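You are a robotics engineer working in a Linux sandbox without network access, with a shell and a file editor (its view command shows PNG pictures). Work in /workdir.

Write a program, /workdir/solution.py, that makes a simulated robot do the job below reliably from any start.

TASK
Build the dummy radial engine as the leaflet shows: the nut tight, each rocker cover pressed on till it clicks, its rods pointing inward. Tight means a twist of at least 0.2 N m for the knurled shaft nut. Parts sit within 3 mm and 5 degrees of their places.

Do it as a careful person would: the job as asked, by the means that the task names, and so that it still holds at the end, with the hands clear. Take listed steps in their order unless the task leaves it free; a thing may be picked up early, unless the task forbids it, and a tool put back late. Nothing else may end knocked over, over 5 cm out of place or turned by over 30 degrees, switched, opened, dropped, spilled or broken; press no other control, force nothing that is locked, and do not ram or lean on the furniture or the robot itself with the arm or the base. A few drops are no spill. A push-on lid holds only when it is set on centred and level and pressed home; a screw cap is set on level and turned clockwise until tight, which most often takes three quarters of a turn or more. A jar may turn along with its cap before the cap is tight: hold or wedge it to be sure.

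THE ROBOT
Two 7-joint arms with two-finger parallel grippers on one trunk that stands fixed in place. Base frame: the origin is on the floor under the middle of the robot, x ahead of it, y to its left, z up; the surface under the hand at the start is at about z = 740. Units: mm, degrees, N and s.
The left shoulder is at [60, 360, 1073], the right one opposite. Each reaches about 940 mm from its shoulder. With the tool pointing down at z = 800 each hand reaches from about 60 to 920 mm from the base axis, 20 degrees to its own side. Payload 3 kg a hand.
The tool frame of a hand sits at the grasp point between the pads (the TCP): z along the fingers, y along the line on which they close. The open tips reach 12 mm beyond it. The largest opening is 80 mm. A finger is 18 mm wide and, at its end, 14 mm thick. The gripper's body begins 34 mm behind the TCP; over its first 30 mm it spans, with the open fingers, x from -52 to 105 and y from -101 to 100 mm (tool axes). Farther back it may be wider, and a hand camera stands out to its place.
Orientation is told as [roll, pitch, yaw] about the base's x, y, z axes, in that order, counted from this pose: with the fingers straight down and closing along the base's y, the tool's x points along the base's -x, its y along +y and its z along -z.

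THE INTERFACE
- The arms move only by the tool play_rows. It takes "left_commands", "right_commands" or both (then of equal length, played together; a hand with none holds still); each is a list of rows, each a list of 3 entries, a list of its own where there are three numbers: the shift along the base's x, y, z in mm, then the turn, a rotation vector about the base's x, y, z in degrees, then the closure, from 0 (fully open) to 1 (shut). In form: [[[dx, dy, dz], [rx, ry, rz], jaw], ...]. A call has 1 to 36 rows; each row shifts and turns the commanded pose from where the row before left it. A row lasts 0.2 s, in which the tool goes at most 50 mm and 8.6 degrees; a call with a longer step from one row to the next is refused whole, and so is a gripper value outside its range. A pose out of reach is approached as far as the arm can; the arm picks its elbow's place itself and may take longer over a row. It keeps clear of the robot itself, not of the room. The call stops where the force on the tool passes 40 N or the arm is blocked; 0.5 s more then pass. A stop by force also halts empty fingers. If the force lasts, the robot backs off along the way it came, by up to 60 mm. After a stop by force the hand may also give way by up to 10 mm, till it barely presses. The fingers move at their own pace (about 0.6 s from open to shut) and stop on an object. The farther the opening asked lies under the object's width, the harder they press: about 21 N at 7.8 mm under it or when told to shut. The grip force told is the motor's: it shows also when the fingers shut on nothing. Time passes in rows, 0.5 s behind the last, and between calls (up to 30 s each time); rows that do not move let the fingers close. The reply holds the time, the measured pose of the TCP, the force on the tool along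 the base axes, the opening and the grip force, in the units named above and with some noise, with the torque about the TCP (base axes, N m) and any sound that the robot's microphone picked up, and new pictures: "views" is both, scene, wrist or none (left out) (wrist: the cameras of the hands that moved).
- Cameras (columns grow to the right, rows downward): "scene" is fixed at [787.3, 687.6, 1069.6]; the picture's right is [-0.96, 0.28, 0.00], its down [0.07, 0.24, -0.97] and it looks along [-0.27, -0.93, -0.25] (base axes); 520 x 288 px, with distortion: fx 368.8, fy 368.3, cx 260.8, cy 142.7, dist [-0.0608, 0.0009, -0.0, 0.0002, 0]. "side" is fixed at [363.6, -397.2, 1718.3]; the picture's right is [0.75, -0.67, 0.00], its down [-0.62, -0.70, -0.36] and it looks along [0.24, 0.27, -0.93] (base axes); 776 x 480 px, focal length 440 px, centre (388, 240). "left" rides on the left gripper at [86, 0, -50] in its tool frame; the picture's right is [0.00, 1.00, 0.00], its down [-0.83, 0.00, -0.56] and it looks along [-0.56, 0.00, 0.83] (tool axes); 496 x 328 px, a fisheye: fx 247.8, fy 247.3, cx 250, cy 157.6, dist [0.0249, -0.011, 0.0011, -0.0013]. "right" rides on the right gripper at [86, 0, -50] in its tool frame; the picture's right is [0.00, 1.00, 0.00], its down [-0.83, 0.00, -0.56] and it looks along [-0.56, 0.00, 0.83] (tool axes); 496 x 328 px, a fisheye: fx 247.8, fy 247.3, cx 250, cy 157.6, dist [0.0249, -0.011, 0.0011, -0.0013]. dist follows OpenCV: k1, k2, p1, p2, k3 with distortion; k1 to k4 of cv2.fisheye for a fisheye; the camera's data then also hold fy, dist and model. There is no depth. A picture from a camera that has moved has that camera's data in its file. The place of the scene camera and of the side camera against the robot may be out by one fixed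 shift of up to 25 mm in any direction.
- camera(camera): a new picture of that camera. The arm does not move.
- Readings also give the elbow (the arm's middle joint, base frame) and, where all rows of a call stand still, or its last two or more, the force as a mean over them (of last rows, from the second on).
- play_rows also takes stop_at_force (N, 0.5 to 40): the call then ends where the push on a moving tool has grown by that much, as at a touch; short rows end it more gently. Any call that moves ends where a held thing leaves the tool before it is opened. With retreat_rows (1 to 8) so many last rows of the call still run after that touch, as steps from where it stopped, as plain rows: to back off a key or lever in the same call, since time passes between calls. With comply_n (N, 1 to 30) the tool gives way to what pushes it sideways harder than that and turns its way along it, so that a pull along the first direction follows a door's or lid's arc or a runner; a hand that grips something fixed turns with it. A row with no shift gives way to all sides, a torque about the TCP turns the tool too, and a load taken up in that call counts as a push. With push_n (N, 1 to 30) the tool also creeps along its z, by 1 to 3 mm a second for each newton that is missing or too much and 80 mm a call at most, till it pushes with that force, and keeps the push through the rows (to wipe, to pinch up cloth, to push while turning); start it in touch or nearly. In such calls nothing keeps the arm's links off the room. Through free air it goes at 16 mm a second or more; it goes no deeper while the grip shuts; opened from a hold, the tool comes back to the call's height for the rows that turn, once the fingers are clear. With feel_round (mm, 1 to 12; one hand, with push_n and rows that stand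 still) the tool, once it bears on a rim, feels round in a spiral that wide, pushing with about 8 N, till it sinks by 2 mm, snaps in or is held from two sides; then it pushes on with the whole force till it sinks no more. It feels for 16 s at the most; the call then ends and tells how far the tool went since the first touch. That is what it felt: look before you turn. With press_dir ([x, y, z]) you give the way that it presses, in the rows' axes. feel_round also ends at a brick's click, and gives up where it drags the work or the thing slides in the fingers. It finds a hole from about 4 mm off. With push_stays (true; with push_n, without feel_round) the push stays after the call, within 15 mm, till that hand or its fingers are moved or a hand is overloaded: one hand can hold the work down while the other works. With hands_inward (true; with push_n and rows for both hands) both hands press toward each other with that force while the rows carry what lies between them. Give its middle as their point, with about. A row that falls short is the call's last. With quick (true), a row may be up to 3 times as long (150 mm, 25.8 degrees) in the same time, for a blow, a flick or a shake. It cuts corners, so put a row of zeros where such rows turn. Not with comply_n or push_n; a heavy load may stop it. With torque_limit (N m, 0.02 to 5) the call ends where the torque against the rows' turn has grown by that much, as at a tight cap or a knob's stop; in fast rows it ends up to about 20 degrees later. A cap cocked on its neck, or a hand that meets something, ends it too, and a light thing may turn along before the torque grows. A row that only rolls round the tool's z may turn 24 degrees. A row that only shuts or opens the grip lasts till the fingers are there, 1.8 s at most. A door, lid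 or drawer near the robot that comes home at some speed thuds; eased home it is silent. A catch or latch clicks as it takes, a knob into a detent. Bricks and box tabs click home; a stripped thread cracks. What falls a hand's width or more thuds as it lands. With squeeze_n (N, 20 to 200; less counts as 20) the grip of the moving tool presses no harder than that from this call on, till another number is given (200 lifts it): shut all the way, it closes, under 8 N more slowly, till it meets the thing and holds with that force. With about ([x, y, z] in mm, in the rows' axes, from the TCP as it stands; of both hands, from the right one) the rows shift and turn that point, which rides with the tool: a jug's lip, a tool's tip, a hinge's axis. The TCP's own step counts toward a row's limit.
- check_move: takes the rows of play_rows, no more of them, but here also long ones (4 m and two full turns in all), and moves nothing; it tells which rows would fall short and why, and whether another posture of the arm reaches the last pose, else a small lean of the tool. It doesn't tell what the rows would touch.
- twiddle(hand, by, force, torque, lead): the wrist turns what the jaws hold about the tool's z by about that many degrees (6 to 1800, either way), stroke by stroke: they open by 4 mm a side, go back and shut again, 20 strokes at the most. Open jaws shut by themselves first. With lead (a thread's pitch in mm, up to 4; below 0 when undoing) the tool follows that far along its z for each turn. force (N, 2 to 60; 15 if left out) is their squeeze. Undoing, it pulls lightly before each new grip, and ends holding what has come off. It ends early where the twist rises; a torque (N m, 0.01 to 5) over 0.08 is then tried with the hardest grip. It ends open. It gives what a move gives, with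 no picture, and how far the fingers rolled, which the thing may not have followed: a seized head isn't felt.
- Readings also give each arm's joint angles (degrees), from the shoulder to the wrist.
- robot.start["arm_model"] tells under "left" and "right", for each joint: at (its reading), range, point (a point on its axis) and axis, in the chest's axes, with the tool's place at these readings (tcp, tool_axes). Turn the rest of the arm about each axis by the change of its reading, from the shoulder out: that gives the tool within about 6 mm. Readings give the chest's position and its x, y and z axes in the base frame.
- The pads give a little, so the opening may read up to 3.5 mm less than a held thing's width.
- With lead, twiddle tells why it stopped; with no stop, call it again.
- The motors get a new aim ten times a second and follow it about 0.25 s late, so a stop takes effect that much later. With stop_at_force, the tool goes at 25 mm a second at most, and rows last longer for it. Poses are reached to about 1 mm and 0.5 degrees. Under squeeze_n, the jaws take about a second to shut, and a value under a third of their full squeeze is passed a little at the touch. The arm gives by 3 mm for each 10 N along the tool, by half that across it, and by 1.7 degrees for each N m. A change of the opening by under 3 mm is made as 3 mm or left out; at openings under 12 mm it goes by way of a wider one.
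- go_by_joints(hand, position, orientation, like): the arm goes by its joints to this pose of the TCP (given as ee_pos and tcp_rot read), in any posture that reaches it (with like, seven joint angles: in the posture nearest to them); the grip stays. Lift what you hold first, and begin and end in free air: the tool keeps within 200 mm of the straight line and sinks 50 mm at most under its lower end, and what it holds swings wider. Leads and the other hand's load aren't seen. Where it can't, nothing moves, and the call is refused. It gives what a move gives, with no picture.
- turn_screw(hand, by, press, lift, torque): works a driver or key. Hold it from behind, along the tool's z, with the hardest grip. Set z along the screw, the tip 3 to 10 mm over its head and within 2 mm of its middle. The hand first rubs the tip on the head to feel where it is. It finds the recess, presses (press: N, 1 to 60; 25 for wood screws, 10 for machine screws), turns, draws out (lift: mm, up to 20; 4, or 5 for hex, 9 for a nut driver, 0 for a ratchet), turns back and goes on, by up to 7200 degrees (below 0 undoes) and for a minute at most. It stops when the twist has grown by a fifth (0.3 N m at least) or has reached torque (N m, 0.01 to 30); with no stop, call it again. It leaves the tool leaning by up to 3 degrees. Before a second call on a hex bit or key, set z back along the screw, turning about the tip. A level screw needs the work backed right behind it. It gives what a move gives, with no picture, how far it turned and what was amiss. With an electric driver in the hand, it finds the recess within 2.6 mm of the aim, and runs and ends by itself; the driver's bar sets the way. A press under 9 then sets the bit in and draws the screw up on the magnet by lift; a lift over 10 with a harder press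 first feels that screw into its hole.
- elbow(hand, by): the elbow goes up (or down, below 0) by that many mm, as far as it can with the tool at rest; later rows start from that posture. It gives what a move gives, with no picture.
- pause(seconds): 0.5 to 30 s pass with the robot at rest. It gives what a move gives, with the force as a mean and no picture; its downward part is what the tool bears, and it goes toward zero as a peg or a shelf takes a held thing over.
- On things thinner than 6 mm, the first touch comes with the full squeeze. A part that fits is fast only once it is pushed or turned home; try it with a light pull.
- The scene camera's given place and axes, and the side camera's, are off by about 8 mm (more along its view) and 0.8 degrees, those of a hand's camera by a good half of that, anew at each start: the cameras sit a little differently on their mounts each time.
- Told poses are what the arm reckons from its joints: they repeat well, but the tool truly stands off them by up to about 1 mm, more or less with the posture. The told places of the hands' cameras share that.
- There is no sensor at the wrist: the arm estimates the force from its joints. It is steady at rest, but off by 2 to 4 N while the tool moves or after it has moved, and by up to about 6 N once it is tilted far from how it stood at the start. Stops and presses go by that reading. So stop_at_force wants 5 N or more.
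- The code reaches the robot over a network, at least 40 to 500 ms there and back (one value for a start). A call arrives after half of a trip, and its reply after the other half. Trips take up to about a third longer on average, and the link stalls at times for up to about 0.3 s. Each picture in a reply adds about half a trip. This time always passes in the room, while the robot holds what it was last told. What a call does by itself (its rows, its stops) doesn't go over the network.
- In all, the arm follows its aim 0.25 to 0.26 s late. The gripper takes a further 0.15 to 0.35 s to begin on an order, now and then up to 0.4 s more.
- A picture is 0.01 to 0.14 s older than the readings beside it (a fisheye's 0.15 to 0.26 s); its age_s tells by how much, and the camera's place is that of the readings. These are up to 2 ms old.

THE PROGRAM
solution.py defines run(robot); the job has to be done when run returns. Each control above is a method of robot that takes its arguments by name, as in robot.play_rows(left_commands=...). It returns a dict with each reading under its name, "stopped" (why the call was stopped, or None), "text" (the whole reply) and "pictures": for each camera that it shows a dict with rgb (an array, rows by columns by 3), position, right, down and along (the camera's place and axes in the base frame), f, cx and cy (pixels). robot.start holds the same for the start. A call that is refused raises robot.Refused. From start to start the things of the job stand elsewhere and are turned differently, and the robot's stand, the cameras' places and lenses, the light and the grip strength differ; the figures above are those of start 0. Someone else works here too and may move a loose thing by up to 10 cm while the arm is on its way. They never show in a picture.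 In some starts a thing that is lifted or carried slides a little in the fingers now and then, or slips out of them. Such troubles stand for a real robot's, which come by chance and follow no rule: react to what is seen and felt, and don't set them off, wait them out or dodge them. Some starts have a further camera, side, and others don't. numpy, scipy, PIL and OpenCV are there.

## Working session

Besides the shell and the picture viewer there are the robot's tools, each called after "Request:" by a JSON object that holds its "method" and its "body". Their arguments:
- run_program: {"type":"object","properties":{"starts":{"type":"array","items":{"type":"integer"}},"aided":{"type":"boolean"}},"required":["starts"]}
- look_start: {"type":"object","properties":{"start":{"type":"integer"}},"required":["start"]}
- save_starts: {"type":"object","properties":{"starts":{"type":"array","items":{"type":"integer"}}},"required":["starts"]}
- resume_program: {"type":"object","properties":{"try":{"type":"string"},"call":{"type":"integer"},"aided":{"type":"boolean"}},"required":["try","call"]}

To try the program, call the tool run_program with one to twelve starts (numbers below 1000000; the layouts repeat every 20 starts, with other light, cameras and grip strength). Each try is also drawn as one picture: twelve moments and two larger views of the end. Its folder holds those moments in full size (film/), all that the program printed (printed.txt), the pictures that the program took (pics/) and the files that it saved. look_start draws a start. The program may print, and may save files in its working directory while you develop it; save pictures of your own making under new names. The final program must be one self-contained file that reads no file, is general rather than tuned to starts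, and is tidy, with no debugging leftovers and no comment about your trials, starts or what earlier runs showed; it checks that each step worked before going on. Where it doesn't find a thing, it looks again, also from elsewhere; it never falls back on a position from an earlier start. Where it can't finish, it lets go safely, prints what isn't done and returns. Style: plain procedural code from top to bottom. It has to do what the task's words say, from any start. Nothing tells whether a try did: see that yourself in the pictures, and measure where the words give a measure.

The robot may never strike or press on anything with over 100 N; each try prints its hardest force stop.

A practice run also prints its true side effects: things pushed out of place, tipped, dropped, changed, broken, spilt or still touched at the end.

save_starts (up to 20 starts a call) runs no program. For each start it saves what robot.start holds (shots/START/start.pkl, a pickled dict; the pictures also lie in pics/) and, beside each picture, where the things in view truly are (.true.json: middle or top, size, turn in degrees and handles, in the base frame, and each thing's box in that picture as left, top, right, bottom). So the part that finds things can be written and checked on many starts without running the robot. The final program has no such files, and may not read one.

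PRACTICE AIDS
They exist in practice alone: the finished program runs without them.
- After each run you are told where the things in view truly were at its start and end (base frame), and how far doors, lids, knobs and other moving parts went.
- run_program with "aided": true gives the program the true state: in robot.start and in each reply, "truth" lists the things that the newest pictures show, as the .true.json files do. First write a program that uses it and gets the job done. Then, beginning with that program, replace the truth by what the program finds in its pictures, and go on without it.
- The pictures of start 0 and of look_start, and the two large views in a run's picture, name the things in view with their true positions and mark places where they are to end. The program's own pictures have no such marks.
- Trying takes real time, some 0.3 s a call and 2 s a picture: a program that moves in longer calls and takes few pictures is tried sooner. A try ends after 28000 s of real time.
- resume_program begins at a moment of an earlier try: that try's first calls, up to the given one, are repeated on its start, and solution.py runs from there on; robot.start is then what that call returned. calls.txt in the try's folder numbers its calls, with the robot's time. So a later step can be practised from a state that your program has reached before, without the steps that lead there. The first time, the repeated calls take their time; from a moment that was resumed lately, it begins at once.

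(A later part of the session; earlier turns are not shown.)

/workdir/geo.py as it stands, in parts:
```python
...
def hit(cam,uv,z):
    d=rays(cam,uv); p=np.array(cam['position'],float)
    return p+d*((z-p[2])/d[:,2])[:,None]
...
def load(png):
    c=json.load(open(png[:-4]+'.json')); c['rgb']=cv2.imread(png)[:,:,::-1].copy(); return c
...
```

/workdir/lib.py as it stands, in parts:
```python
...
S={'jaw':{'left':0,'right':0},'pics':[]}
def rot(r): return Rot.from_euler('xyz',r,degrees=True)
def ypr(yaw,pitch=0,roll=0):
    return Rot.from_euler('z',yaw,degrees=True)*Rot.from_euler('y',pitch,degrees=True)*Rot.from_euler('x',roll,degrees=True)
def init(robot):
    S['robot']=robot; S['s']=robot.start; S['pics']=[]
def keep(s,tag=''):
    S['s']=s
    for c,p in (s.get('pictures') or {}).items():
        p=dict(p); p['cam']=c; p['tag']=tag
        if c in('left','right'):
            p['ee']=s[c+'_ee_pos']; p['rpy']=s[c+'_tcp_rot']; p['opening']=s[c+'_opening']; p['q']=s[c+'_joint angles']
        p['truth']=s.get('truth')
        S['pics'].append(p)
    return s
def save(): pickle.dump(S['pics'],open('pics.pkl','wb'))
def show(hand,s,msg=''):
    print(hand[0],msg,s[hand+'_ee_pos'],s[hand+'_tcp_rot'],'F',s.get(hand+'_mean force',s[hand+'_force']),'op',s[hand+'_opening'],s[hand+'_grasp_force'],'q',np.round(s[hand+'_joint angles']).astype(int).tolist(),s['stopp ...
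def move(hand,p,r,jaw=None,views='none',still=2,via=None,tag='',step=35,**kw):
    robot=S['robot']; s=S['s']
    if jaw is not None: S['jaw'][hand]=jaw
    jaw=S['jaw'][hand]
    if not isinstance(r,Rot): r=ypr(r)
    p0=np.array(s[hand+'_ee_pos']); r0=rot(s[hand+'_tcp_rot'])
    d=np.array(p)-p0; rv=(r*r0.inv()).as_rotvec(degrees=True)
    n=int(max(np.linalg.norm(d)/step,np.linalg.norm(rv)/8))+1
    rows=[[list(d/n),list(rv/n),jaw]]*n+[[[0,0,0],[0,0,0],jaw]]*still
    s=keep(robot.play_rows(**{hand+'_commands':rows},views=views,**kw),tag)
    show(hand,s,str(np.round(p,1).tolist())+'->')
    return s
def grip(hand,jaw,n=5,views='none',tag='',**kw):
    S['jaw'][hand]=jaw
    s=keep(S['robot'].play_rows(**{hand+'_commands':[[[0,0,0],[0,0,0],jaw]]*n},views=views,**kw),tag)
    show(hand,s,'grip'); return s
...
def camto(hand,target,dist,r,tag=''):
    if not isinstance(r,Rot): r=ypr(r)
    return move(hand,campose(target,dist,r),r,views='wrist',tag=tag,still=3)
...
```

View /workdir/v/m1.png

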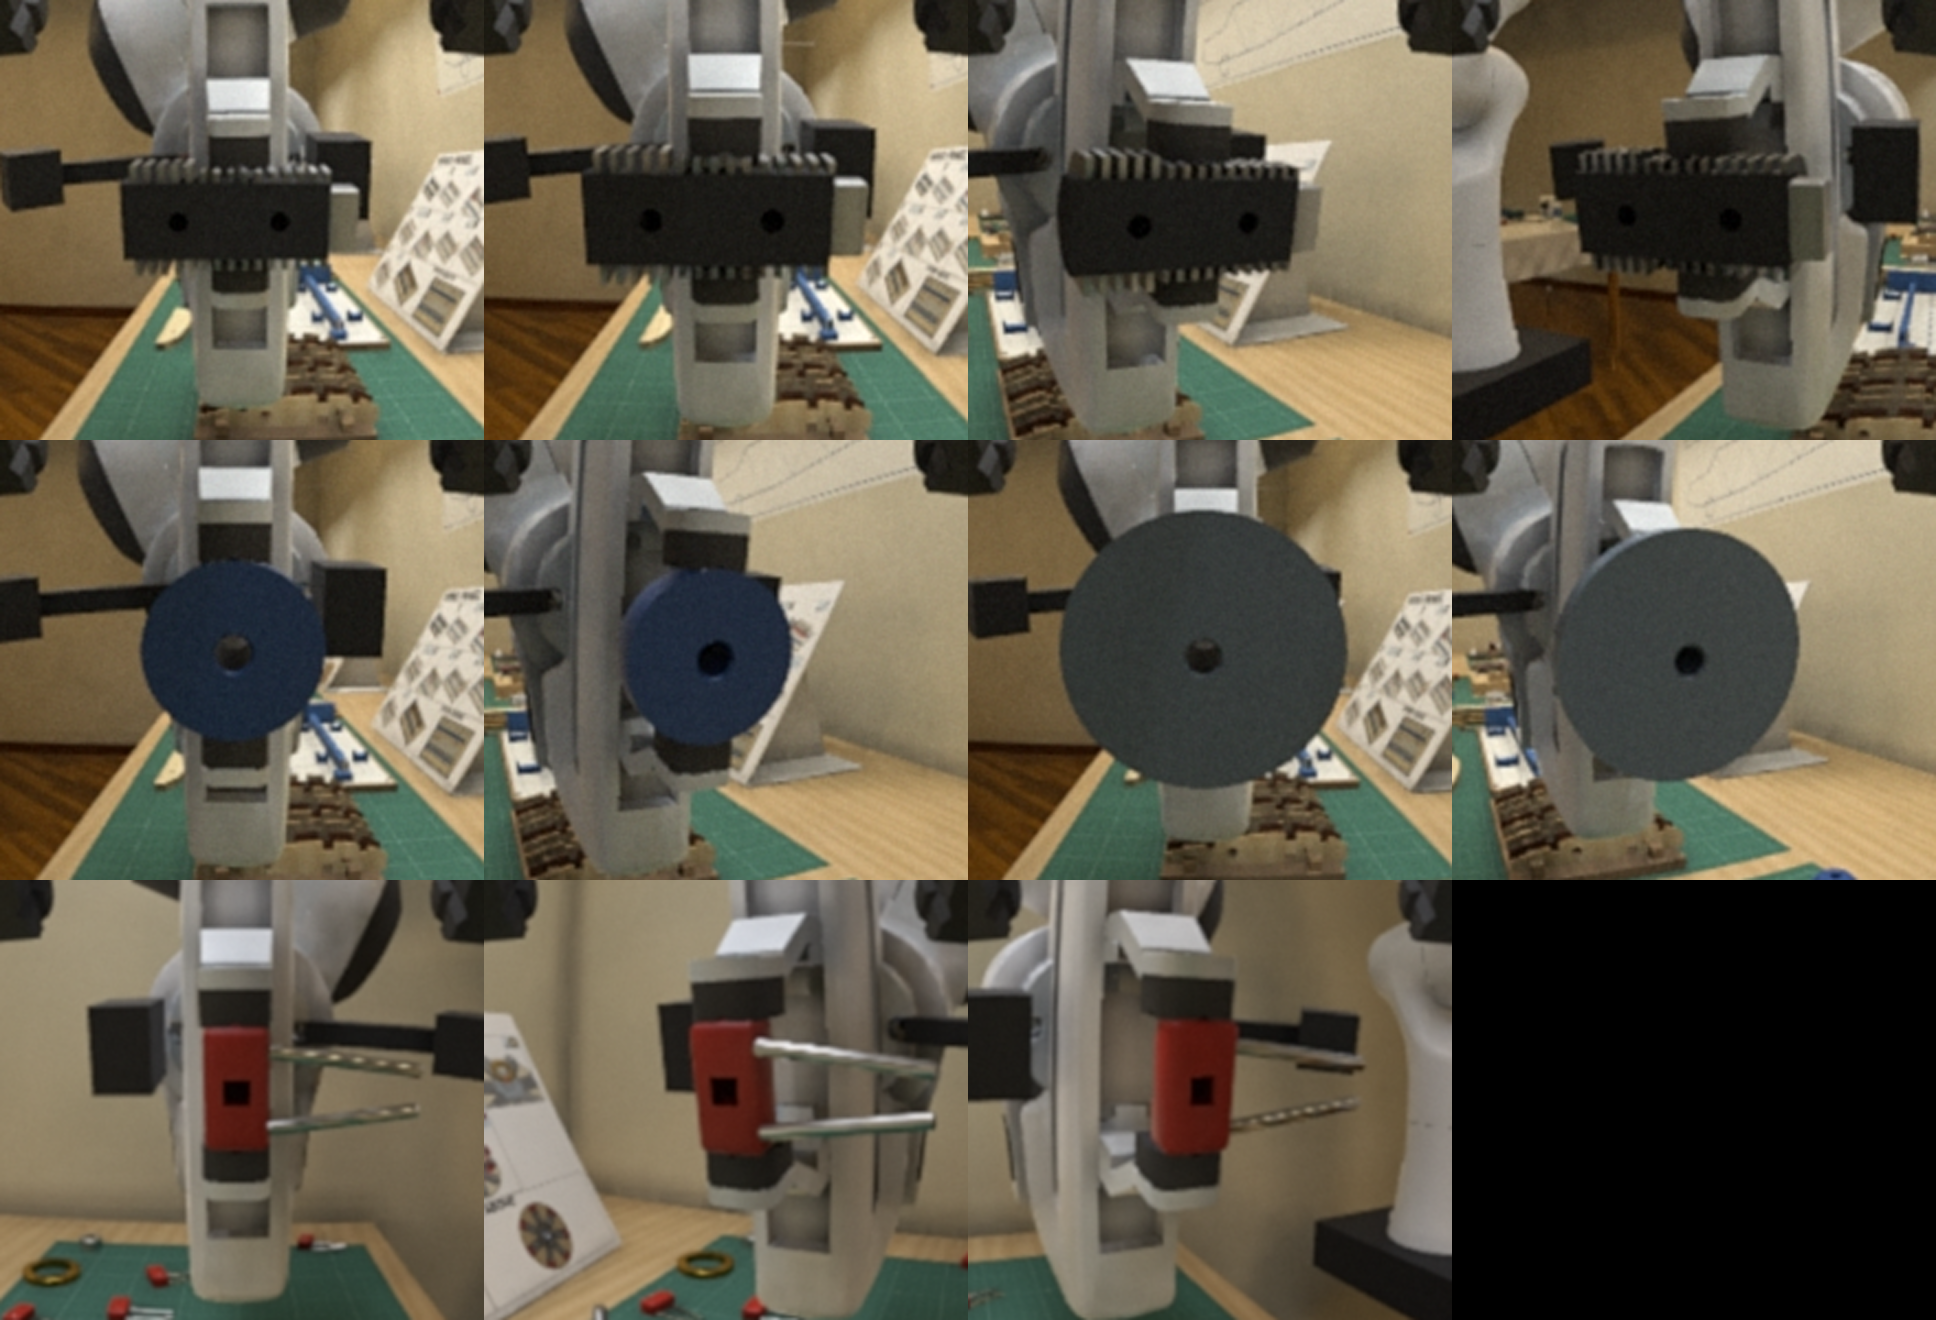

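View /workdir/v/m2.png

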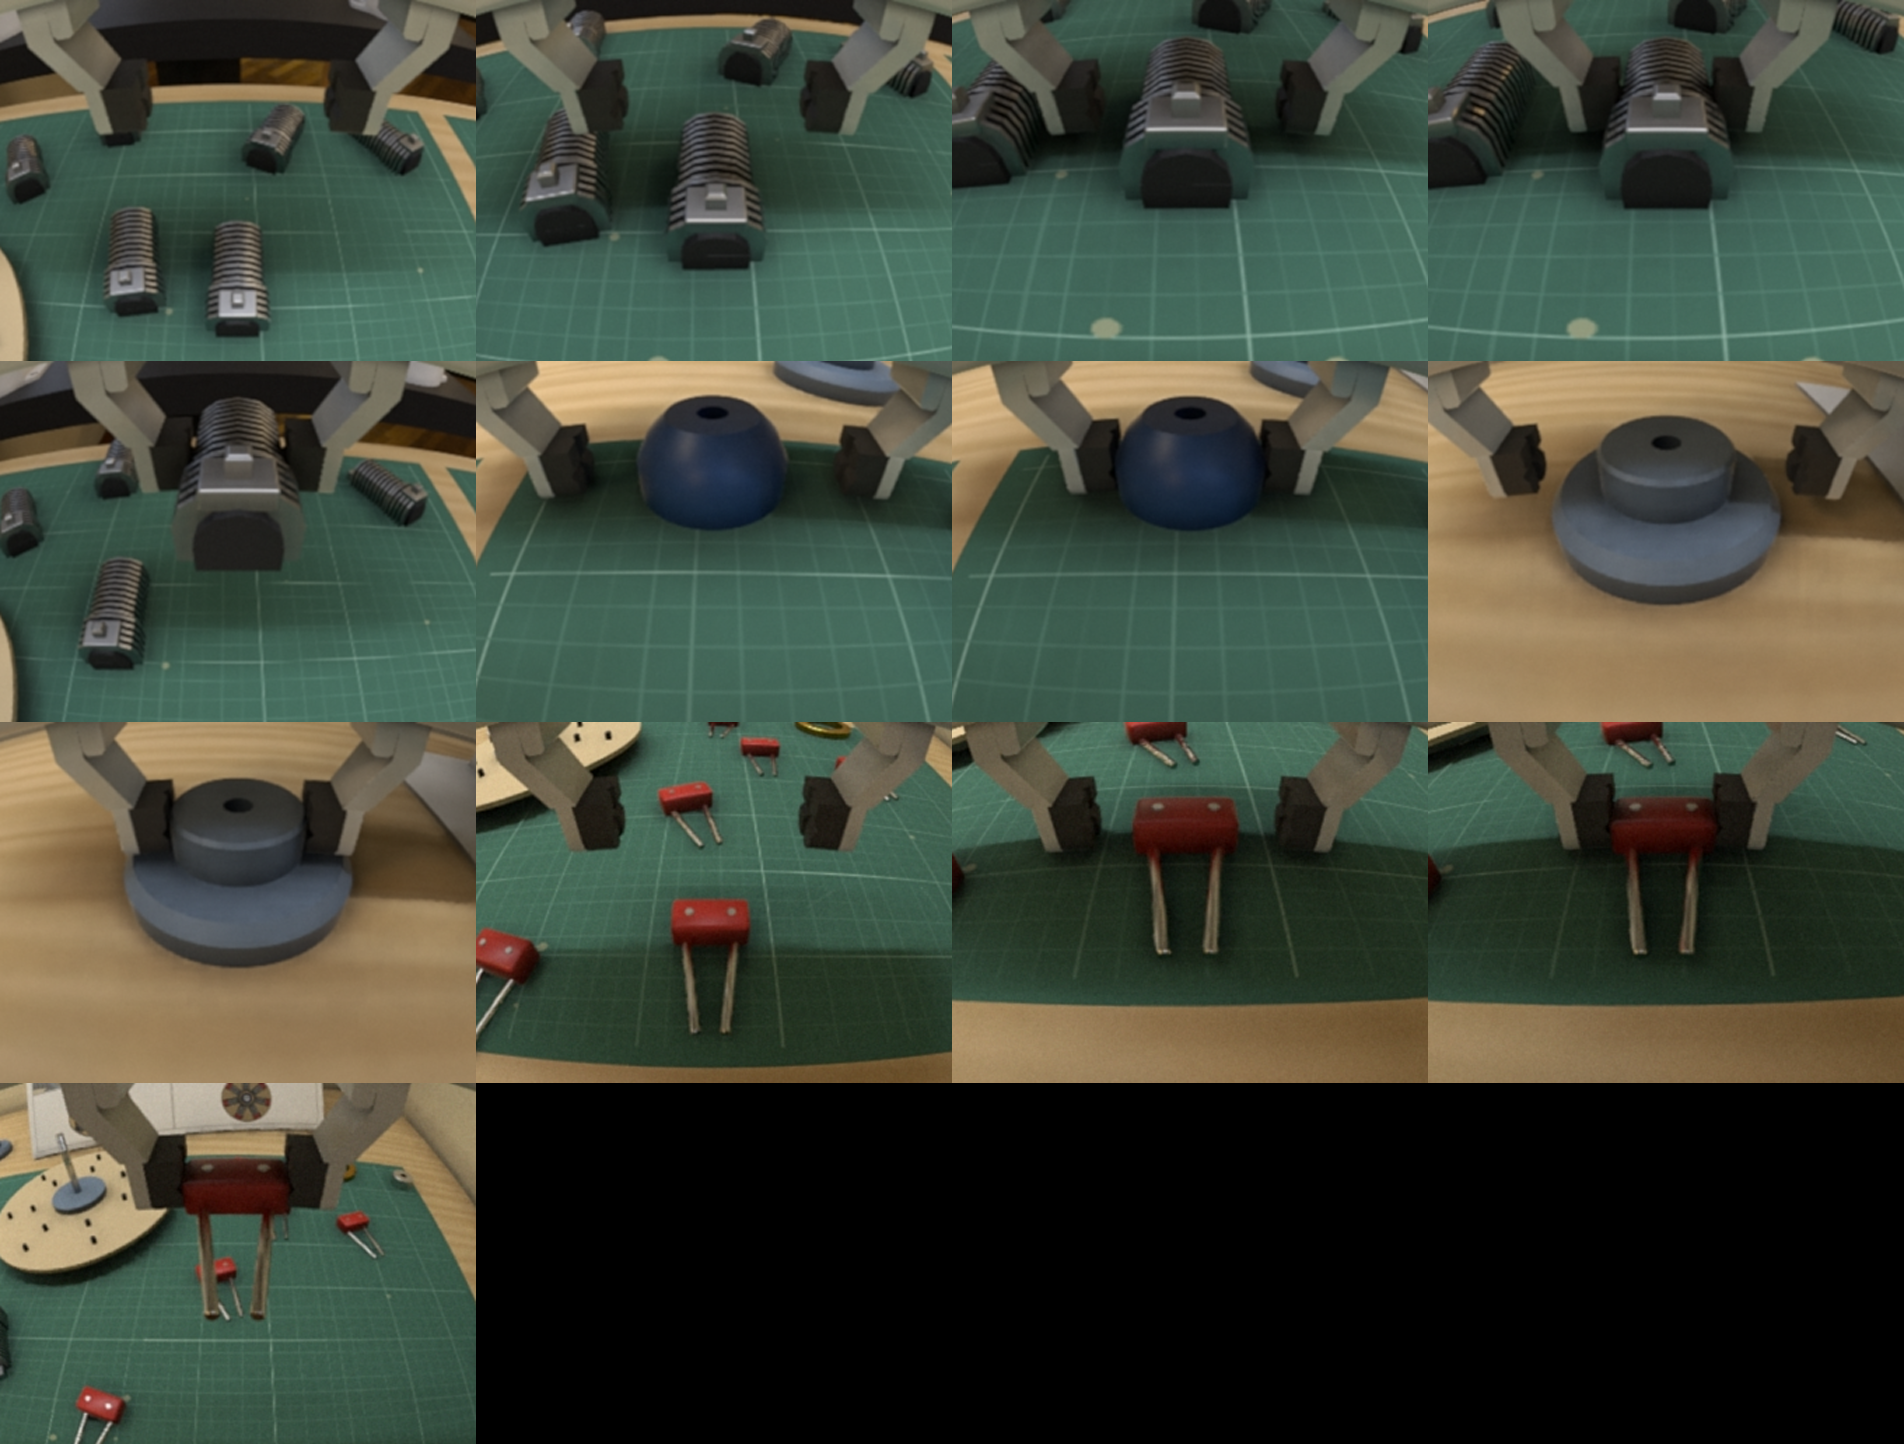

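```bash
cd /workdir
python3 - <<'E'
s=open('/workdir/lib.py').read()
s=s.replace("    S['robot']=robot; S['s']=robot.start; S['pics']=[]\n","    S['robot']=robot; S['s']=robot.start; S['pics']=[]; sync('left'); sync('right')\n")
s=s.replace("def keep(","def sync(h): S['cmd'+h]=(np.array(S['s'][h+'_ee_pos']),rot(S['s'][h+'_tcp_rot']))\ndef keep(")
s=s.replace("p0=np.array(s[hand+'_ee_pos']); r0=rot(s[hand+'_tcp_rot'])","p0,r0=S['cmd'+hand]")
s=s.replace("    show(hand,s,str(np.round(p,1).tolist())+'->')\n","    show(hand,s,str(np.round(p,1).tolist())+'->')\n    S['cmd'+hand]=(np.array(p,float),r)\n    if s['stopped'] or np.linalg.norm(np.array(s[hand+'_ee_pos'])-p)>2.5: print('  SYNC',s['text'].split('\\n')[0]); sync(hand)\n")
open('/workdir/lib.py','w').write(s)
E
cat > solution.py <<'E'
import sys; sys.path.insert(0,'/workdir')
from lib import *
def th(name):
    return [t for t in S['truth'] if t['name']==name]
def run(robot):
    init(robot); S['truth']=robot.start['truth']
    c=np.array(th('engine backplate')[0]['centre']); c[2]=765
    move('right',[450,-350,1000],0)
    move('left',[450,250,1000],0)
    for hand,sg in(('right',1),('left',-1)):
        for yaw,pitch,dist,jaw in [(0,0,260,0),(0,25,200,.3),(0,-15,200,.6),(-60,0,180,.9),(-60,20,220,0),(50,0,180,0),(110,0,180,.3),(110,20,200,.6),(170,0,180,.9),(170,15,240,0),(90,-20,200,0)]:
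            S['jaw'][hand]=jaw
            camto(hand,c,dist,ypr(sg*yaw,pitch),'plate')
        for a in (0,1,2,3):
            yaw=sg*(150-a*51.4)
            d=np.array([np.cos(np.radians(yaw)),np.sin(np.radians(yaw)),0])
            move(hand,c-66*d+[0,0,60],yaw,jaw=.65,views='wrist',tag='hover',still=3)
        move(hand,c+[-100,0,200],0,jaw=0)
        move(hand,[450,-sg*300,1000],0)
    cyl=sorted(th('finned cylinder'),key=lambda t:-t['centre'][0])[0]
    for yaw,pitch,dist in [(0,0,135),(0,25,125),(-45,0,135),(-90,0,135),(-90,25,125),(-90,-25,150),(-135,0,135),(-180,0,135),(-180,25,125),(-180,-20,145),(-90,0,200),(0,0,200),(60,0,135)]:
        camto('left',cyl['centre'],dist,ypr(yaw,pitch),'cyl')
    for n in('crankcase front','gear housing'):
        t=th(n)[0]
        move('left',np.array(t['centre'])+[0,0,120],0)
        for yaw,pitch,dist in [(0,0,140),(0,25,135),(-60,0,140),(-90,-25,160),(0,0,200)]:
            camto('left',t['centre'],dist,ypr(yaw,pitch),n)
    move('left',[450,300,1000],0)
    cov=sorted(th('rocker cover'),key=lambda t:t['centre'][1])[0]
    for yaw,pitch,dist in [(0,0,125),(0,25,115),(45,0,125),(90,0,125),(90,-25,145),(135,0,125),(180,0,125),(180,25,115),(90,0,200)]:
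        camto('right',np.array(cov['centre'])+[15,0,0],dist,ypr(yaw,pitch),'cover')
    t=th('ignition ring')[0]
    move('right',np.array(t['centre'])+[0,0,120],0)
    for yaw,pitch,dist in [(0,0,130),(0,25,125),(60,0,130),(0,-25,150),(0,0,200)]:
        camto('right',t['centre'],dist,ypr(yaw,pitch),'ring')
    nut=NUT[int(c[0])]
    move('right',np.array(nut)+[0,0,120],0)
    for yaw,pitch,dist in [(0,0,130),(0,25,120),(60,0,130),(0,-25,150),(0,0,200)]:
        camto('right',nut,dist,ypr(yaw,pitch),'nut')
    move('right',[450,-350,1000],0)
    save()
NUT=pickle.load(open('/workdir/nut.pkl','rb'))
E
python3 - <<'E'
from geo import *
out={}
for s,uv,x in [(4,(836-620,720-384),476),(6,(253,1104-768),493),(19,(439,1320-1152),557)]:
    d=pickle.load(open(f'shots/{s}/start.pkl','rb'))
    p=hit(d['pictures']['side'],np.array(uv)*776/620,750)[0]; print(p); out[x]=[float(v) for v in p]
pickle.dump(out,open('nut.pkl','wb'))
E
```

```text
[ 654.55665195 -411.28783374  750.        ]
[ 670.25947841 -412.63734482  750.        ]
[ 625.5266155  -271.61477819  750.        ]
```

Request:
{"method": "run_program", "body": {"starts": [4,6,19], "aided": true}}

```text
start 4: the program ran to its end; ended at 216 s after 84 calls; force stops 0; side effects: none; picture: runs/004_start4/film.png
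truly, at the start (base frame, mm): engine backplate middle [476.0, -90.0, 787.0], turned 95.0 degrees; finned cylinder middle [358.0, 53.0, 755.0], turned 6.0 degrees; finned cylinder middle [488.0, 66.0, 755.0], turned 7.0 degrees; finned cylinder middle [355.0, 134.0, 755.0], turned -15.0 degrees; finned cylinder middle [581.0, 89.0, 755.0], turned -28.0 degrees; finned cylinder middle [382.0, 198.0, 755.0], turned -4.0 degrees; finned cylinder middle [490.0, 136.0, 755.0], turned -37.0 degrees; finned cylinder middle [443.0, 280.0, 755.0], turned -18.0 degrees; crankcase front middle [751.0, 218.0, 754.0], turned 155.0 degrees; ignition ring middle [643.0, -273.0, 744.0], turned 25.0 degrees; gear housing middle [696.0, 120.0, 752.0], turned -142.0 degrees; rocker cover middle [411.0, -239.0, 746.0], turned -6.0 degrees; rocker cover middle [520.0, -234.0, 746.0], turned -3.0 degrees; rocker cover middle [405.0, -296.0, 746.0], turned -20.0 degrees; rocker cover middle [501.0, -287.0, 746.0], turned -7.0 degrees; rocker cover middle [473.0, -415.0, 746.0], turned -20.0 degrees
truly, at the end (base frame, mm): engine backplate middle [476.0, -90.0, 787.0], turned 95.0 degrees; finned cylinder middle [358.0, 53.0, 755.0], turned 6.0 degrees; finned cylinder middle [488.0, 66.0, 755.0], turned 7.0 degrees; finned cylinder middle [355.0, 134.0, 755.0], turned -15.0 degrees; finned cylinder middle [619.0, -3.0, 755.0], turned -23.0 degrees; finned cylinder middle [382.0, 198.0, 755.0], turned -4.0 degrees; finned cylinder middle [490.0, 136.0, 755.0], turned -37.0 degrees; finned cylinder middle [443.0, 280.0, 755.0], turned -18.0 degrees; crankcase front middle [751.0, 218.0, 754.0], turned 155.0 degrees; ignition ring middle [643.0, -273.0, 744.0], turned 25.0 degrees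; gear housing middle [696.0, 120.0, 752.0], turned -142.0 degrees; rocker cover middle [411.0, -239.0, 746.0], turned -6.0 degrees; rocker cover middle [520.0, -234.0, 746.0], turned -3.0 degrees; rocker cover middle [405.0, -296.0, 746.0], turned -20.0 degrees; rocker cover middle [501.0, -287.0, 746.0], turned -7.0 degrees; rocker cover middle [473.0, -415.0, 746.0], turned -20.0 degrees
 799.4]-> [477.0, -404.8, 799.2] [0.1, -0.6, 135.1] F [-0.03, 0.12, -0.27] op 79.6 0.1 q [-18, 15, 10, 151, -9, 15, -135] None 173.9
r [472.3, -415.0, 799.4]-> [472.0, -416.4, 798.7] [0.1, -0.6, -179.9] F [0.57, 1.11, -0.64] op 79.6 0.1 q [-29, 15, 18, 151, -18, 16, -175] None 176.4
r [449.6, -415.0, 777.9]-> [449.7, -416.6, 777.2] [0.4, 24.1, -179.6] F [-0.36, 1.51, -0.6] op 79.6 0.0 q [-22, 26, 11, 164, 0, -33, -193] None 179.6
r [488.0, -441.4, 861.4]-> [487.2, -440.4, 859.3] [0.6, -0.4, 90.1] F [0.61, 5.64, -3.43] op 79.6 0.1 q [53, 12, -60, 149, 23, 28, -117] None 183.2
r [643.0, -273.0, 864.0]-> [642.3, -274.6, 863.3] [0.2, -0.4, 0.2] F [0.48, 1.88, 0.08] op 79.6 0.1 q [62, 42, -57, 116, 48, 49, -22] None 187.4
r [655.9, -273.0, 801.5]-> [655.4, -274.7, 801.1] [0.2, -0.4, 0.2] F [0.41, 0.63, -0.36] op 79.6 0.1 q [56, 49, -50, 112, 54, 46, -26] None 189.0
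r [679.8, -273.0, 785.7]-> [679.2, -274.6, 785.8] [0.0, 24.1, 0.2] F [0.78, 1.15, 0.01] op 79.6 0.1 q [40, 62, -45, 82, 41, 80, -15] None 191.1
r [649.5, -261.8, 801.5]-> [649.4, -264.6, 801.8] [0.1, -0.7, 60.2] F [0.29, 1.26, -0.49] op 79.6 0.1 q [49, 42, -40, 114, 43, 40, -79] None 194.2
  SYNC clock: 194.2
r [613.2, -273.0, 811.8]-> [613.2, -271.7, 811.3] [0.2, -24.8, -0.3] F [-0.85, 1.31, -0.09] op 79.6 0.1 q [52, 36, -32, 126, 91, 6, -61] None 197.2
r [616.6, -273.0, 859.4]-> [616.2, -272.3, 859.1] [-0.1, 0.1, -0.3] F [0.25, 1.55, -0.49] op 79.6 0.1 q [62, 36, -54, 122, 43, 44, -19] None 199.3
r [654.6, -411.3, 870.0]-> [654.4, -411.1, 869.7] [0.0, 0.1, -0.1] F [0.01, 2.31, -1.07] op 79.6 0.0 q [46, 40, -54, 114, 43, 49, -32] None 201.3
r [667.5, -411.3, 807.5]-> [667.3, -410.5, 807.5] [0.0, 0.1, -0.1] F [-0.15, 0.31, -0.42] op 79.6 0.1 q [39, 47, -46, 110, 48, 45, -34] None 202.9
r [692.2, -411.3, 786.8]-> [692.5, -411.2, 786.5] [0.1, 25.0, 0.0] F [1.04, -0.79, 0.24] op 79.6 0.1 q [26, 63, -44, 78, 35, 81, -22] None 205.0
r [661.0, -400.1, 807.5]-> [660.3, -400.2, 806.9] [0.0, 0.1, 59.9] F [-0.36, 1.23, -0.52] op 79.6 0.0 q [32, 40, -36, 113, 37, 39, -88] None 208.1
r [624.8, -411.3, 817.8]-> [624.4, -410.5, 817.1] [0.1, -24.9, -0.1] F [-0.59, 0.2, -0.98] op 79.6 0.1 q [28, 32, -25, 126, 90, 9, -79] None 211.1
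r [628.1, -411.3, 865.4]-> [627.8, -410.7, 865.1] [0.2, 0.1, -0.3] F [0.14, 0.5, -0.18] op 79.6 0.0 q [44, 33, -50, 121, 38, 43, -30] None 213.2
r [450, -350, 1000]-> [450.0, -349.3, 999.3] [0.0, 0.1, -0.3] F [-0.03, 1.08, -0.78] op 79.6 0.1 q [129, 35, -128, 151, 33, 56, -23] None 215.9

start 6: the program ran to its end; ended at 220 s after 84 calls; force stops 0; side effects: none; picture: runs/004_start6/film.png
truly, at the start (base frame, mm): engine backplate middle [493.0, -72.0, 787.0], turned -93.0 degrees; finned cylinder middle [368.0, 75.0, 755.0], turned -2.0 degrees; finned cylinder middle [517.0, 75.0, 755.0], turned -4.0 degrees; finned cylinder middle [383.0, 128.0, 755.0], turned 4.0 degrees; finned cylinder middle [488.0, 131.0, 755.0], turned 11.0 degrees; finned cylinder middle [396.0, 191.0, 755.0], turned 19.0 degrees; finned cylinder middle [484.0, 203.0, 755.0], turned 17.0 degrees; finned cylinder middle [405.0, 269.0, 755.0], turned 10.0 degrees; crankcase front middle [617.0, 119.0, 754.0], turned -86.0 degrees; ignition ring middle [612.0, -339.0, 744.0], turned -23.0 degrees; gear housing middle [577.0, 248.0, 752.0], turned -9.0 degrees; rocker cover middle [343.0, -230.0, 746.0], turned -7.0 degrees; rocker cover middle [525.0, -219.0, 746.0], turned -27.0 degrees; rocker cover middle [420.0, -287.0, 746.0], turned 15.0 degrees; rocker cover middle [503.0, -284.0, 746.0], turned -7.0 degrees; rocker cover middle [415.0, -350.0, 746.0], turned -3.0 degrees
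truly, at the end (base frame, mm): engine backplate middle [493.0, -72.0, 787.0], turned -93.0 degrees; finned cylinder middle [368.0, 75.0, 755.0], turned -2.0 degrees; finned cylinder middle [517.0, 75.0, 755.0], turned -4.0 degrees; finned cylinder middle [383.0, 128.0, 755.0], turned 4.0 degrees; finned cylinder middle [488.0, 131.0, 755.0], turned 11.0 degrees; finned cylinder middle [396.0, 191.0, 755.0], turned 19.0 degrees; finned cylinder middle [484.0, 203.0, 755.0], turned 17.0 degrees; finned cylinder middle [405.0, 269.0, 755.0], turned 10.0 degrees; crankcase front middle [617.0, 119.0, 754.0], turned -86.0 degrees; ignition ring middle [612.0, -339.0, 744.0], turned -23.0 degrees; gear housing middle [577.0, 248.0, 752.0], turned -9.0 degrees; rocker cover middle [343.0, -230.0, 746.0], turned -7.0 degrees; rocker cover middle [525.0, -219.0, 746.0], turned -27.0 degrees; rocker cover middle [420.0, -287.0, 746.0], turned 15.0 degrees; rocker cover middle [503.0, -284.0, 746.0], turned -7.0 degrees; rocker cover middle [415.0, -350.0, 746.0], turned -3.0 degrees
0 q [-26, 33, 26, 122, -27, 31, 21] None 199.1
r [648.8, -339.0, 785.7]-> [630.6, -339.6, 799.1] [0.1, 3.7, 0.1] F [-1.0, 1.7, -0.7] op 80.0 0.0 q [-26, 35, 27, 118, -25, 37, 19] stopped in row 2 (right hand): the arm was blocked; the commanded pose is now the measured one 200.3
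  SYNC clock: 200.3
r [618.5, -327.8, 801.5]-> [628.3, -330.7, 800.7] [0.3, 2.9, 11.9] F [0.0, -0.9, -0.6] op 80.0 0.1 q [-23, 34, 26, 119, -25, 35, 8] stopped in row 3 (right hand): the arm was blocked (forearm on something outside); the commanded pose is now the measured one 202.5
  SYNC clock: 202.5
r [582.2, -339.0, 811.8]-> [582.3, -338.4, 812.4] [-0.1, -25.0, 0.2] F [-0.34, -1.49, -0.44] op 80.0 0.0 q [18, 27, -23, 142, -42, -16, 42] None 204.8
r [585.6, -339.0, 859.4]-> [585.6, -339.5, 859.7] [0.1, 0.2, 0.0] F [-0.32, -0.22, -1.23] op 80.0 0.0 q [-28, 19, 29, 132, -17, 33, 14] None 207.1
r [670.3, -412.6, 870.0]-> [651.2, -394.6, 868.6] [0.1, 0.2, 0.2] F [0.3, 0.4, -1.1] op 80.0 0.1 q [-29, 27, 26, 118, -18, 40, 8] stopped in row 5 (right hand): the arm was blocked (forearm on something outside); the commanded pose is now the measured one 208.8
  SYNC clock: 208.8
r [683.2, -412.6, 807.5]-> [654.6, -395.9, 867.9] [0.0, 0.0, 0.1] F [-0.9, -0.1, -0.5] op 80.0 0.1 q [-23, 26, 20, 117, -14, 39, 6] stopped in row 2 (right hand): the arm was blocked (forearm on something outside); the commanded pose is now the measured one 210.6
  SYNC clock: 210.6
r [707.9, -412.6, 786.8]-> [707.5, -412.7, 786.5] [-0.1, 24.9, 0.1] F [0.14, 0.72, -0.24] op 80.0 0.1 q [-15, 56, 15, 74, -14, 77, 3] None 212.9
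r [676.7, -401.5, 807.5]-> [695.0, -408.1, 794.6] [3.2, 15.0, 25.5] F [-0.6, -0.3, 0.8] op 80.0 0.0 q [-19, 47, 19, 92, -21, 60, -16] stopped in row 6 (right hand): the arm was blocked; the commanded pose is now the measured one 214.7
  SYNC clock: 214.7
r [640.5, -412.6, 817.8]-> [694.4, -407.3, 794.6] [3.1, 14.8, 25.3] F [-0.8, 0.2, -0.6] op 80.0 0.1 q [-19, 46, 19, 92, -21, 60, -16] stopped in row 2 (right hand): the arm was blocked; the commanded pose is now the measured one 215.7
  SYNC clock: 215.7
r [643.8, -412.6, 865.4]-> [687.1, -403.8, 804.7] [2.5, 12.7, 21.9] F [-0.1, 0.6, 0.2] op 80.0 0.1 q [-20, 43, 19, 96, -20, 57, -13] stopped in row 2 (right hand): the arm was blocked; the commanded pose is now the measured one 217.0
  SYNC clock: 217.0
r [450, -350, 1000]-> [449.8, -350.4, 999.0] [-0.1, 0.0, 0.0] F [-0.79, -0.22, -0.48] op 80.0 0.0 q [-22, -24, 24, 153, 12, 50, -8] None 220.0

start 19: the program ran to its end; ended at 245 s after 84 calls; force stops 0; side effects: none; picture: runs/004_start19/film.png
truly, at the start (base frame, mm): engine backplate middle [557.0, -86.0, 787.0], turned -84.0 degrees; finned cylinder middle [372.0, 25.0, 755.0], turned 4.0 degrees; finned cylinder middle [467.0, 69.0, 755.0], turned -19.0 degrees; finned cylinder middle [392.0, 135.0, 755.0], turned -4.0 degrees; finned cylinder middle [513.0, 131.0, 755.0], turned 7.0 degrees; finned cylinder middle [401.0, 197.0, 755.0], turned 8.0 degrees; finned cylinder middle [508.0, 237.0, 755.0], turned 27.0 degrees; finned cylinder middle [477.0, 307.0, 755.0], turned 1.0 degrees; crankcase front middle [635.0, 107.0, 754.0], turned 33.0 degrees; ignition ring middle [374.0, -94.0, 744.0], turned -55.0 degrees; gear housing middle [620.0, 266.0, 752.0], turned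 -169.0 degrees; rocker cover middle [402.0, -205.0, 746.0], turned -37.0 degrees; rocker cover middle [547.0, -237.0, 746.0], turned 5.0 degrees; rocker cover middle [361.0, -286.0, 746.0], turned 10.0 degrees; rocker cover middle [458.0, -275.0, 746.0], turned -32.0 degrees; rocker cover middle [412.0, -344.0, 746.0], turned 8.0 degrees
truly, at the end (base frame, mm): engine backplate middle [557.0, -86.0, 787.0], turned -84.0 degrees; finned cylinder middle [372.0, 25.0, 755.0], turned 4.0 degrees; finned cylinder middle [467.0, 69.0, 755.0], turned -19.0 degrees; finned cylinder middle [392.0, 135.0, 755.0], turned -4.0 degrees; finned cylinder middle [513.0, 131.0, 755.0], turned 7.0 degrees; finned cylinder middle [401.0, 197.0, 755.0], turned 8.0 degrees; finned cylinder middle [508.0, 237.0, 755.0], turned 27.0 degrees; finned cylinder middle [477.0, 307.0, 755.0], turned 1.0 degrees; crankcase front middle [635.0, 107.0, 754.0], turned 33.0 degrees; ignition ring middle [374.0, -94.0, 744.0], turned -55.0 degrees; gear housing middle [620.0, 266.0, 752.0], turned -169.0 degrees; rocker cover middle [402.0, -205.0, 746.0], turned -37.0 degrees; rocker cover middle [547.0, -237.0, 746.0], turned 5.0 degrees; rocker cover middle [361.0, -286.0, 746.0], turned 10.0 degrees; rocker cover middle [458.0, -275.0, 746.0], turned -32.0 degrees; rocker cover middle [412.0, -344.0, 746.0], turned 8.0 degrees
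 198.1
r [411.3, -344.0, 799.4]-> [412.0, -344.0, 800.6] [0.0, 0.0, 179.7] F [1.54, 1.02, 0.95] op 79.9 0.0 q [-25, 9, 22, 163, -20, 10, -162] None 200.9
r [388.6, -344.0, 777.9]-> [412.1, -343.2, 801.4] [0.4, 0.2, 180.0] F [1.9, 0.5, 0.5] op 79.9 0.1 q [-53, 13, 45, 160, -45, 14, -145] stopped in row 1 (right hand): the arm was blocked (forearm on something outside); the commanded pose is now the measured one 202.9
  SYNC clock: 202.9
r [427.0, -370.4, 861.4]-> [426.1, -371.2, 861.2] [-0.1, -0.2, 89.9] F [1.65, 0.47, -0.1] op 79.9 0.0 q [-59, -8, 62, 162, 19, 23, -105] None 206.9
r [374.0, -94.0, 864.0]-> [373.0, -95.0, 862.6] [-0.2, -0.1, 0.1] F [0.96, -0.11, -0.04] op 79.9 0.1 q [-49, -31, 98, 150, 54, 39, 2] None 210.8
r [386.9, -94.0, 801.5]-> [386.1, -95.5, 801.4] [-0.2, -0.1, 0.2] F [0.81, 1.02, 0.3] op 79.9 0.0 q [-69, -35, 119, 146, 65, 34, -6] None 212.6
r [410.8, -94.0, 785.7]-> [409.7, -95.6, 786.1] [-0.1, 24.9, 0.0] F [0.8, 1.04, 0.33] op 79.9 0.1 q [-90, -42, 125, 129, 54, 65, -6] None 215.0
r [380.5, -82.8, 801.5]-> [379.7, -84.2, 801.8] [-0.1, -0.1, 60.0] F [1.79, 0.44, 0.29] op 79.9 0.0 q [-77, -27, 127, 147, 55, 26, -58] None 218.4
r [344.2, -94.0, 811.8]-> [343.6, -95.3, 811.5] [-0.2, -25.3, -0.1] F [0.46, 0.44, 0.41] op 79.9 0.1 q [-65, -32, 135, 150, 105, -3, -29] None 221.8
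r [347.6, -94.0, 859.4]-> [346.6, -95.1, 859.4] [-0.1, 0.0, 0.1] F [1.35, 0.59, -0.26] op 79.9 0.0 q [-43, -23, 94, 155, 46, 32, 10] None 224.5
r [625.5, -271.6, 870.0]-> [624.2, -273.1, 869.8] [0.0, 0.0, 0.1] F [2.66, -0.37, 0.03] op 79.9 0.0 q [-114, -39, 122, 120, 46, 48, -21] None 227.9
r [638.4, -271.6, 807.5]-> [637.9, -273.2, 808.2] [0.0, -0.1, 0.1] F [0.82, 0.57, 1.02] op 79.9 0.1 q [-122, -46, 130, 116, 52, 44, -24] None 229.7
r [663.1, -271.6, 786.8]-> [662.5, -273.5, 786.7] [-0.1, 24.9, 0.0] F [1.32, 1.32, 0.12] op 79.9 0.0 q [-138, -60, 134, 86, 41, 79, -15] None 232.1
r [632.0, -260.4, 807.5]-> [630.9, -262.4, 808.1] [-0.3, -0.2, 60.0] F [1.27, 1.51, 0.42] op 79.9 0.0 q [-130, -39, 140, 118, 41, 37, -77] None 235.6
r [595.7, -271.6, 817.8]-> [595.3, -273.4, 817.4] [-0.1, -24.8, -0.2] F [1.38, 0.72, -0.72] op 79.9 0.1 q [-119, -36, 139, 130, 96, 10, -62] None 239.0
r [599.1, -271.6, 865.4]-> [598.2, -273.1, 864.7] [-0.3, -0.1, -0.3] F [1.43, 0.66, 0.83] op 79.9 0.1 q [-109, -38, 118, 125, 48, 46, -22] None 241.6
r [450, -350, 1000]-> [449.3, -351.5, 999.5] [-0.3, -0.2, -0.3] F [0.86, 1.07, 0.24] op 79.9 0.0 q [-57, -40, 58, 151, 38, 59, -28] None 244.4
```

```bash
cd /workdir; grep -n -B3 "blocked" runs/004_start6/printed.txt | cut -c1-200 | head -12;  grep -n -B1 "SYNC" runs/004_start19/printed.txt runs/004_start4/printed.txt| cut -c1-250 | grep -v "SYNC\|^--"; ls runs/004_start6/film
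```

```text
68-r [430.0, -375.5, 811.3]-> [430.4, -374.8, 811.7] [0.1, -25.2, 90.2] F [-0.62, 0.23, 0.44] op 80.0 0.0 q [-37, 10, 29, 155, 46, 28, -141] None 181.8
69-r [418.9, -338.9, 799.4]-> [419.1, -338.2, 799.7] [-0.2, 0.0, 135.0] F [-0.49, -0.43, 0.11] op 80.0 0.1 q [-11, 9, 12, 162, -11, 9, -124] None 184.7
70-r [414.3, -350.0, 799.4]-> [414.5, -350.0, 800.0] [-0.1, 0.2, 179.7] F [0.85, 0.56, -0.72] op 80.0 0.1 q [-23, 9, 20, 163, -19, 9, -165] None 187.3
71:r [391.6, -350.0, 777.9]-> [413.4, -349.8, 800.0] [0.1, 0.2, 179.9] F [0.2, -0.4, -0.2] op 80.0 0.1 q [-47, 12, 39, 161, -40, 12, -150] stopped in row 1 (right hand): the arm was blocked (forearm o
--
73-r [430.0, -376.4, 861.4]-> [430.5, -375.6, 861.3] [0.0, -0.2, 90.1] F [-0.36, -0.42, -1.12] op 80.0 0.1 q [-49, -5, 49, 161, 11, 22, -100] None 193.7
74-r [612.0, -339.0, 864.0]-> [612.3, -338.4, 863.7] [0.1, 0.1, 0.0] F [-0.14, -0.69, -0.67] op 80.0 0.0 q [-29, 23, 31, 126, -20, 36, 16] None 197.3
75-r [624.9, -339.0, 801.5]-> [625.6, -338.5, 801.6] [0.1, 0.1, 0.0] F [0.18, 0.11, -0.73] op 80.0 0.0 q [-26, 33, 26, 122, -27, 31, 21] None 199.1
76:r [648.8, -339.0, 785.7]-> [630.6, -339.6, 799.1] [0.1, 3.7, 0.1] F [-1.0, 1.7, -0.7] op 80.0 0.0 q [-26, 35, 27, 118, -25, 37, 19] stopped in row 2 (right hand): the arm was blocked; the commanded
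77-  SYNC clock: 200.3
78:r [618.5, -327.8, 801.5]-> [628.3, -330.7, 800.7] [0.3, 2.9, 11.9] F [0.0, -0.9, -0.6] op 80.0 0.1 q [-23, 34, 26, 119, -25, 35, 8] stopped in row 3 (right hand): the arm was blocked (forearm on so
79-  SYNC clock: 202.5
runs/004_start19/printed.txt-70-r [388.6, -344.0, 777.9]-> [412.1, -343.2, 801.4] [0.4, 0.2, 180.0] F [1.9, 0.5, 0.5] op 79.9 0.1 q [-53, 13, 45, 160, -45, 14, -145] stopped in row 1 (right hand): the arm was blocked (forearm on something outside); t
runs/004_start4/printed.txt-27-l [471.0, -103.7, 882.5]-> [474.8, -95.8, 877.3] [-0.2, 14.0, -109.9] F [1.8, -2.8, -1.3] op 32.0 0.1 q [27, 32, 26, 105, -31, 57, -40] None 68.7
runs/004_start4/printed.txt-53-l [786.2, 218.0, 805.6]-> [779.8, 218.1, 807.6] [0.3, 19.4, -0.1] F [2.0, -1.7, -0.8] op 80.0 0.1 q [10, 78, 2, 29, 2, 93, 10] None 133.7
runs/004_start4/printed.txt-69-r [488.0, -440.5, 811.3]-> [487.8, -424.2, 813.3] [-0.3, -19.1, 90.4] F [-0.4, 6.3, 0.8] op 79.6 0.0 q [-33, 15, 20, 145, 30, 28, -131] stopped in row 5 (right hand): the arm was blocked (hand on something outside); the
runs/004_start4/printed.txt-78-r [649.5, -261.8, 801.5]-> [649.4, -264.6, 801.8] [0.1, -0.7, 60.2] F [0.29, 1.26, -0.49] op 79.6 0.1 q [49, 42, -40, 114, 43, 40, -79] None 194.2
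00_0s.png
01_22s.png
02_35s.png
03_55s.png
04_76s.png
05_88s.png
06_104s.png
07_120s.png
08_146s.png
09_174s.png
10_197s.png
11_220s.png
```

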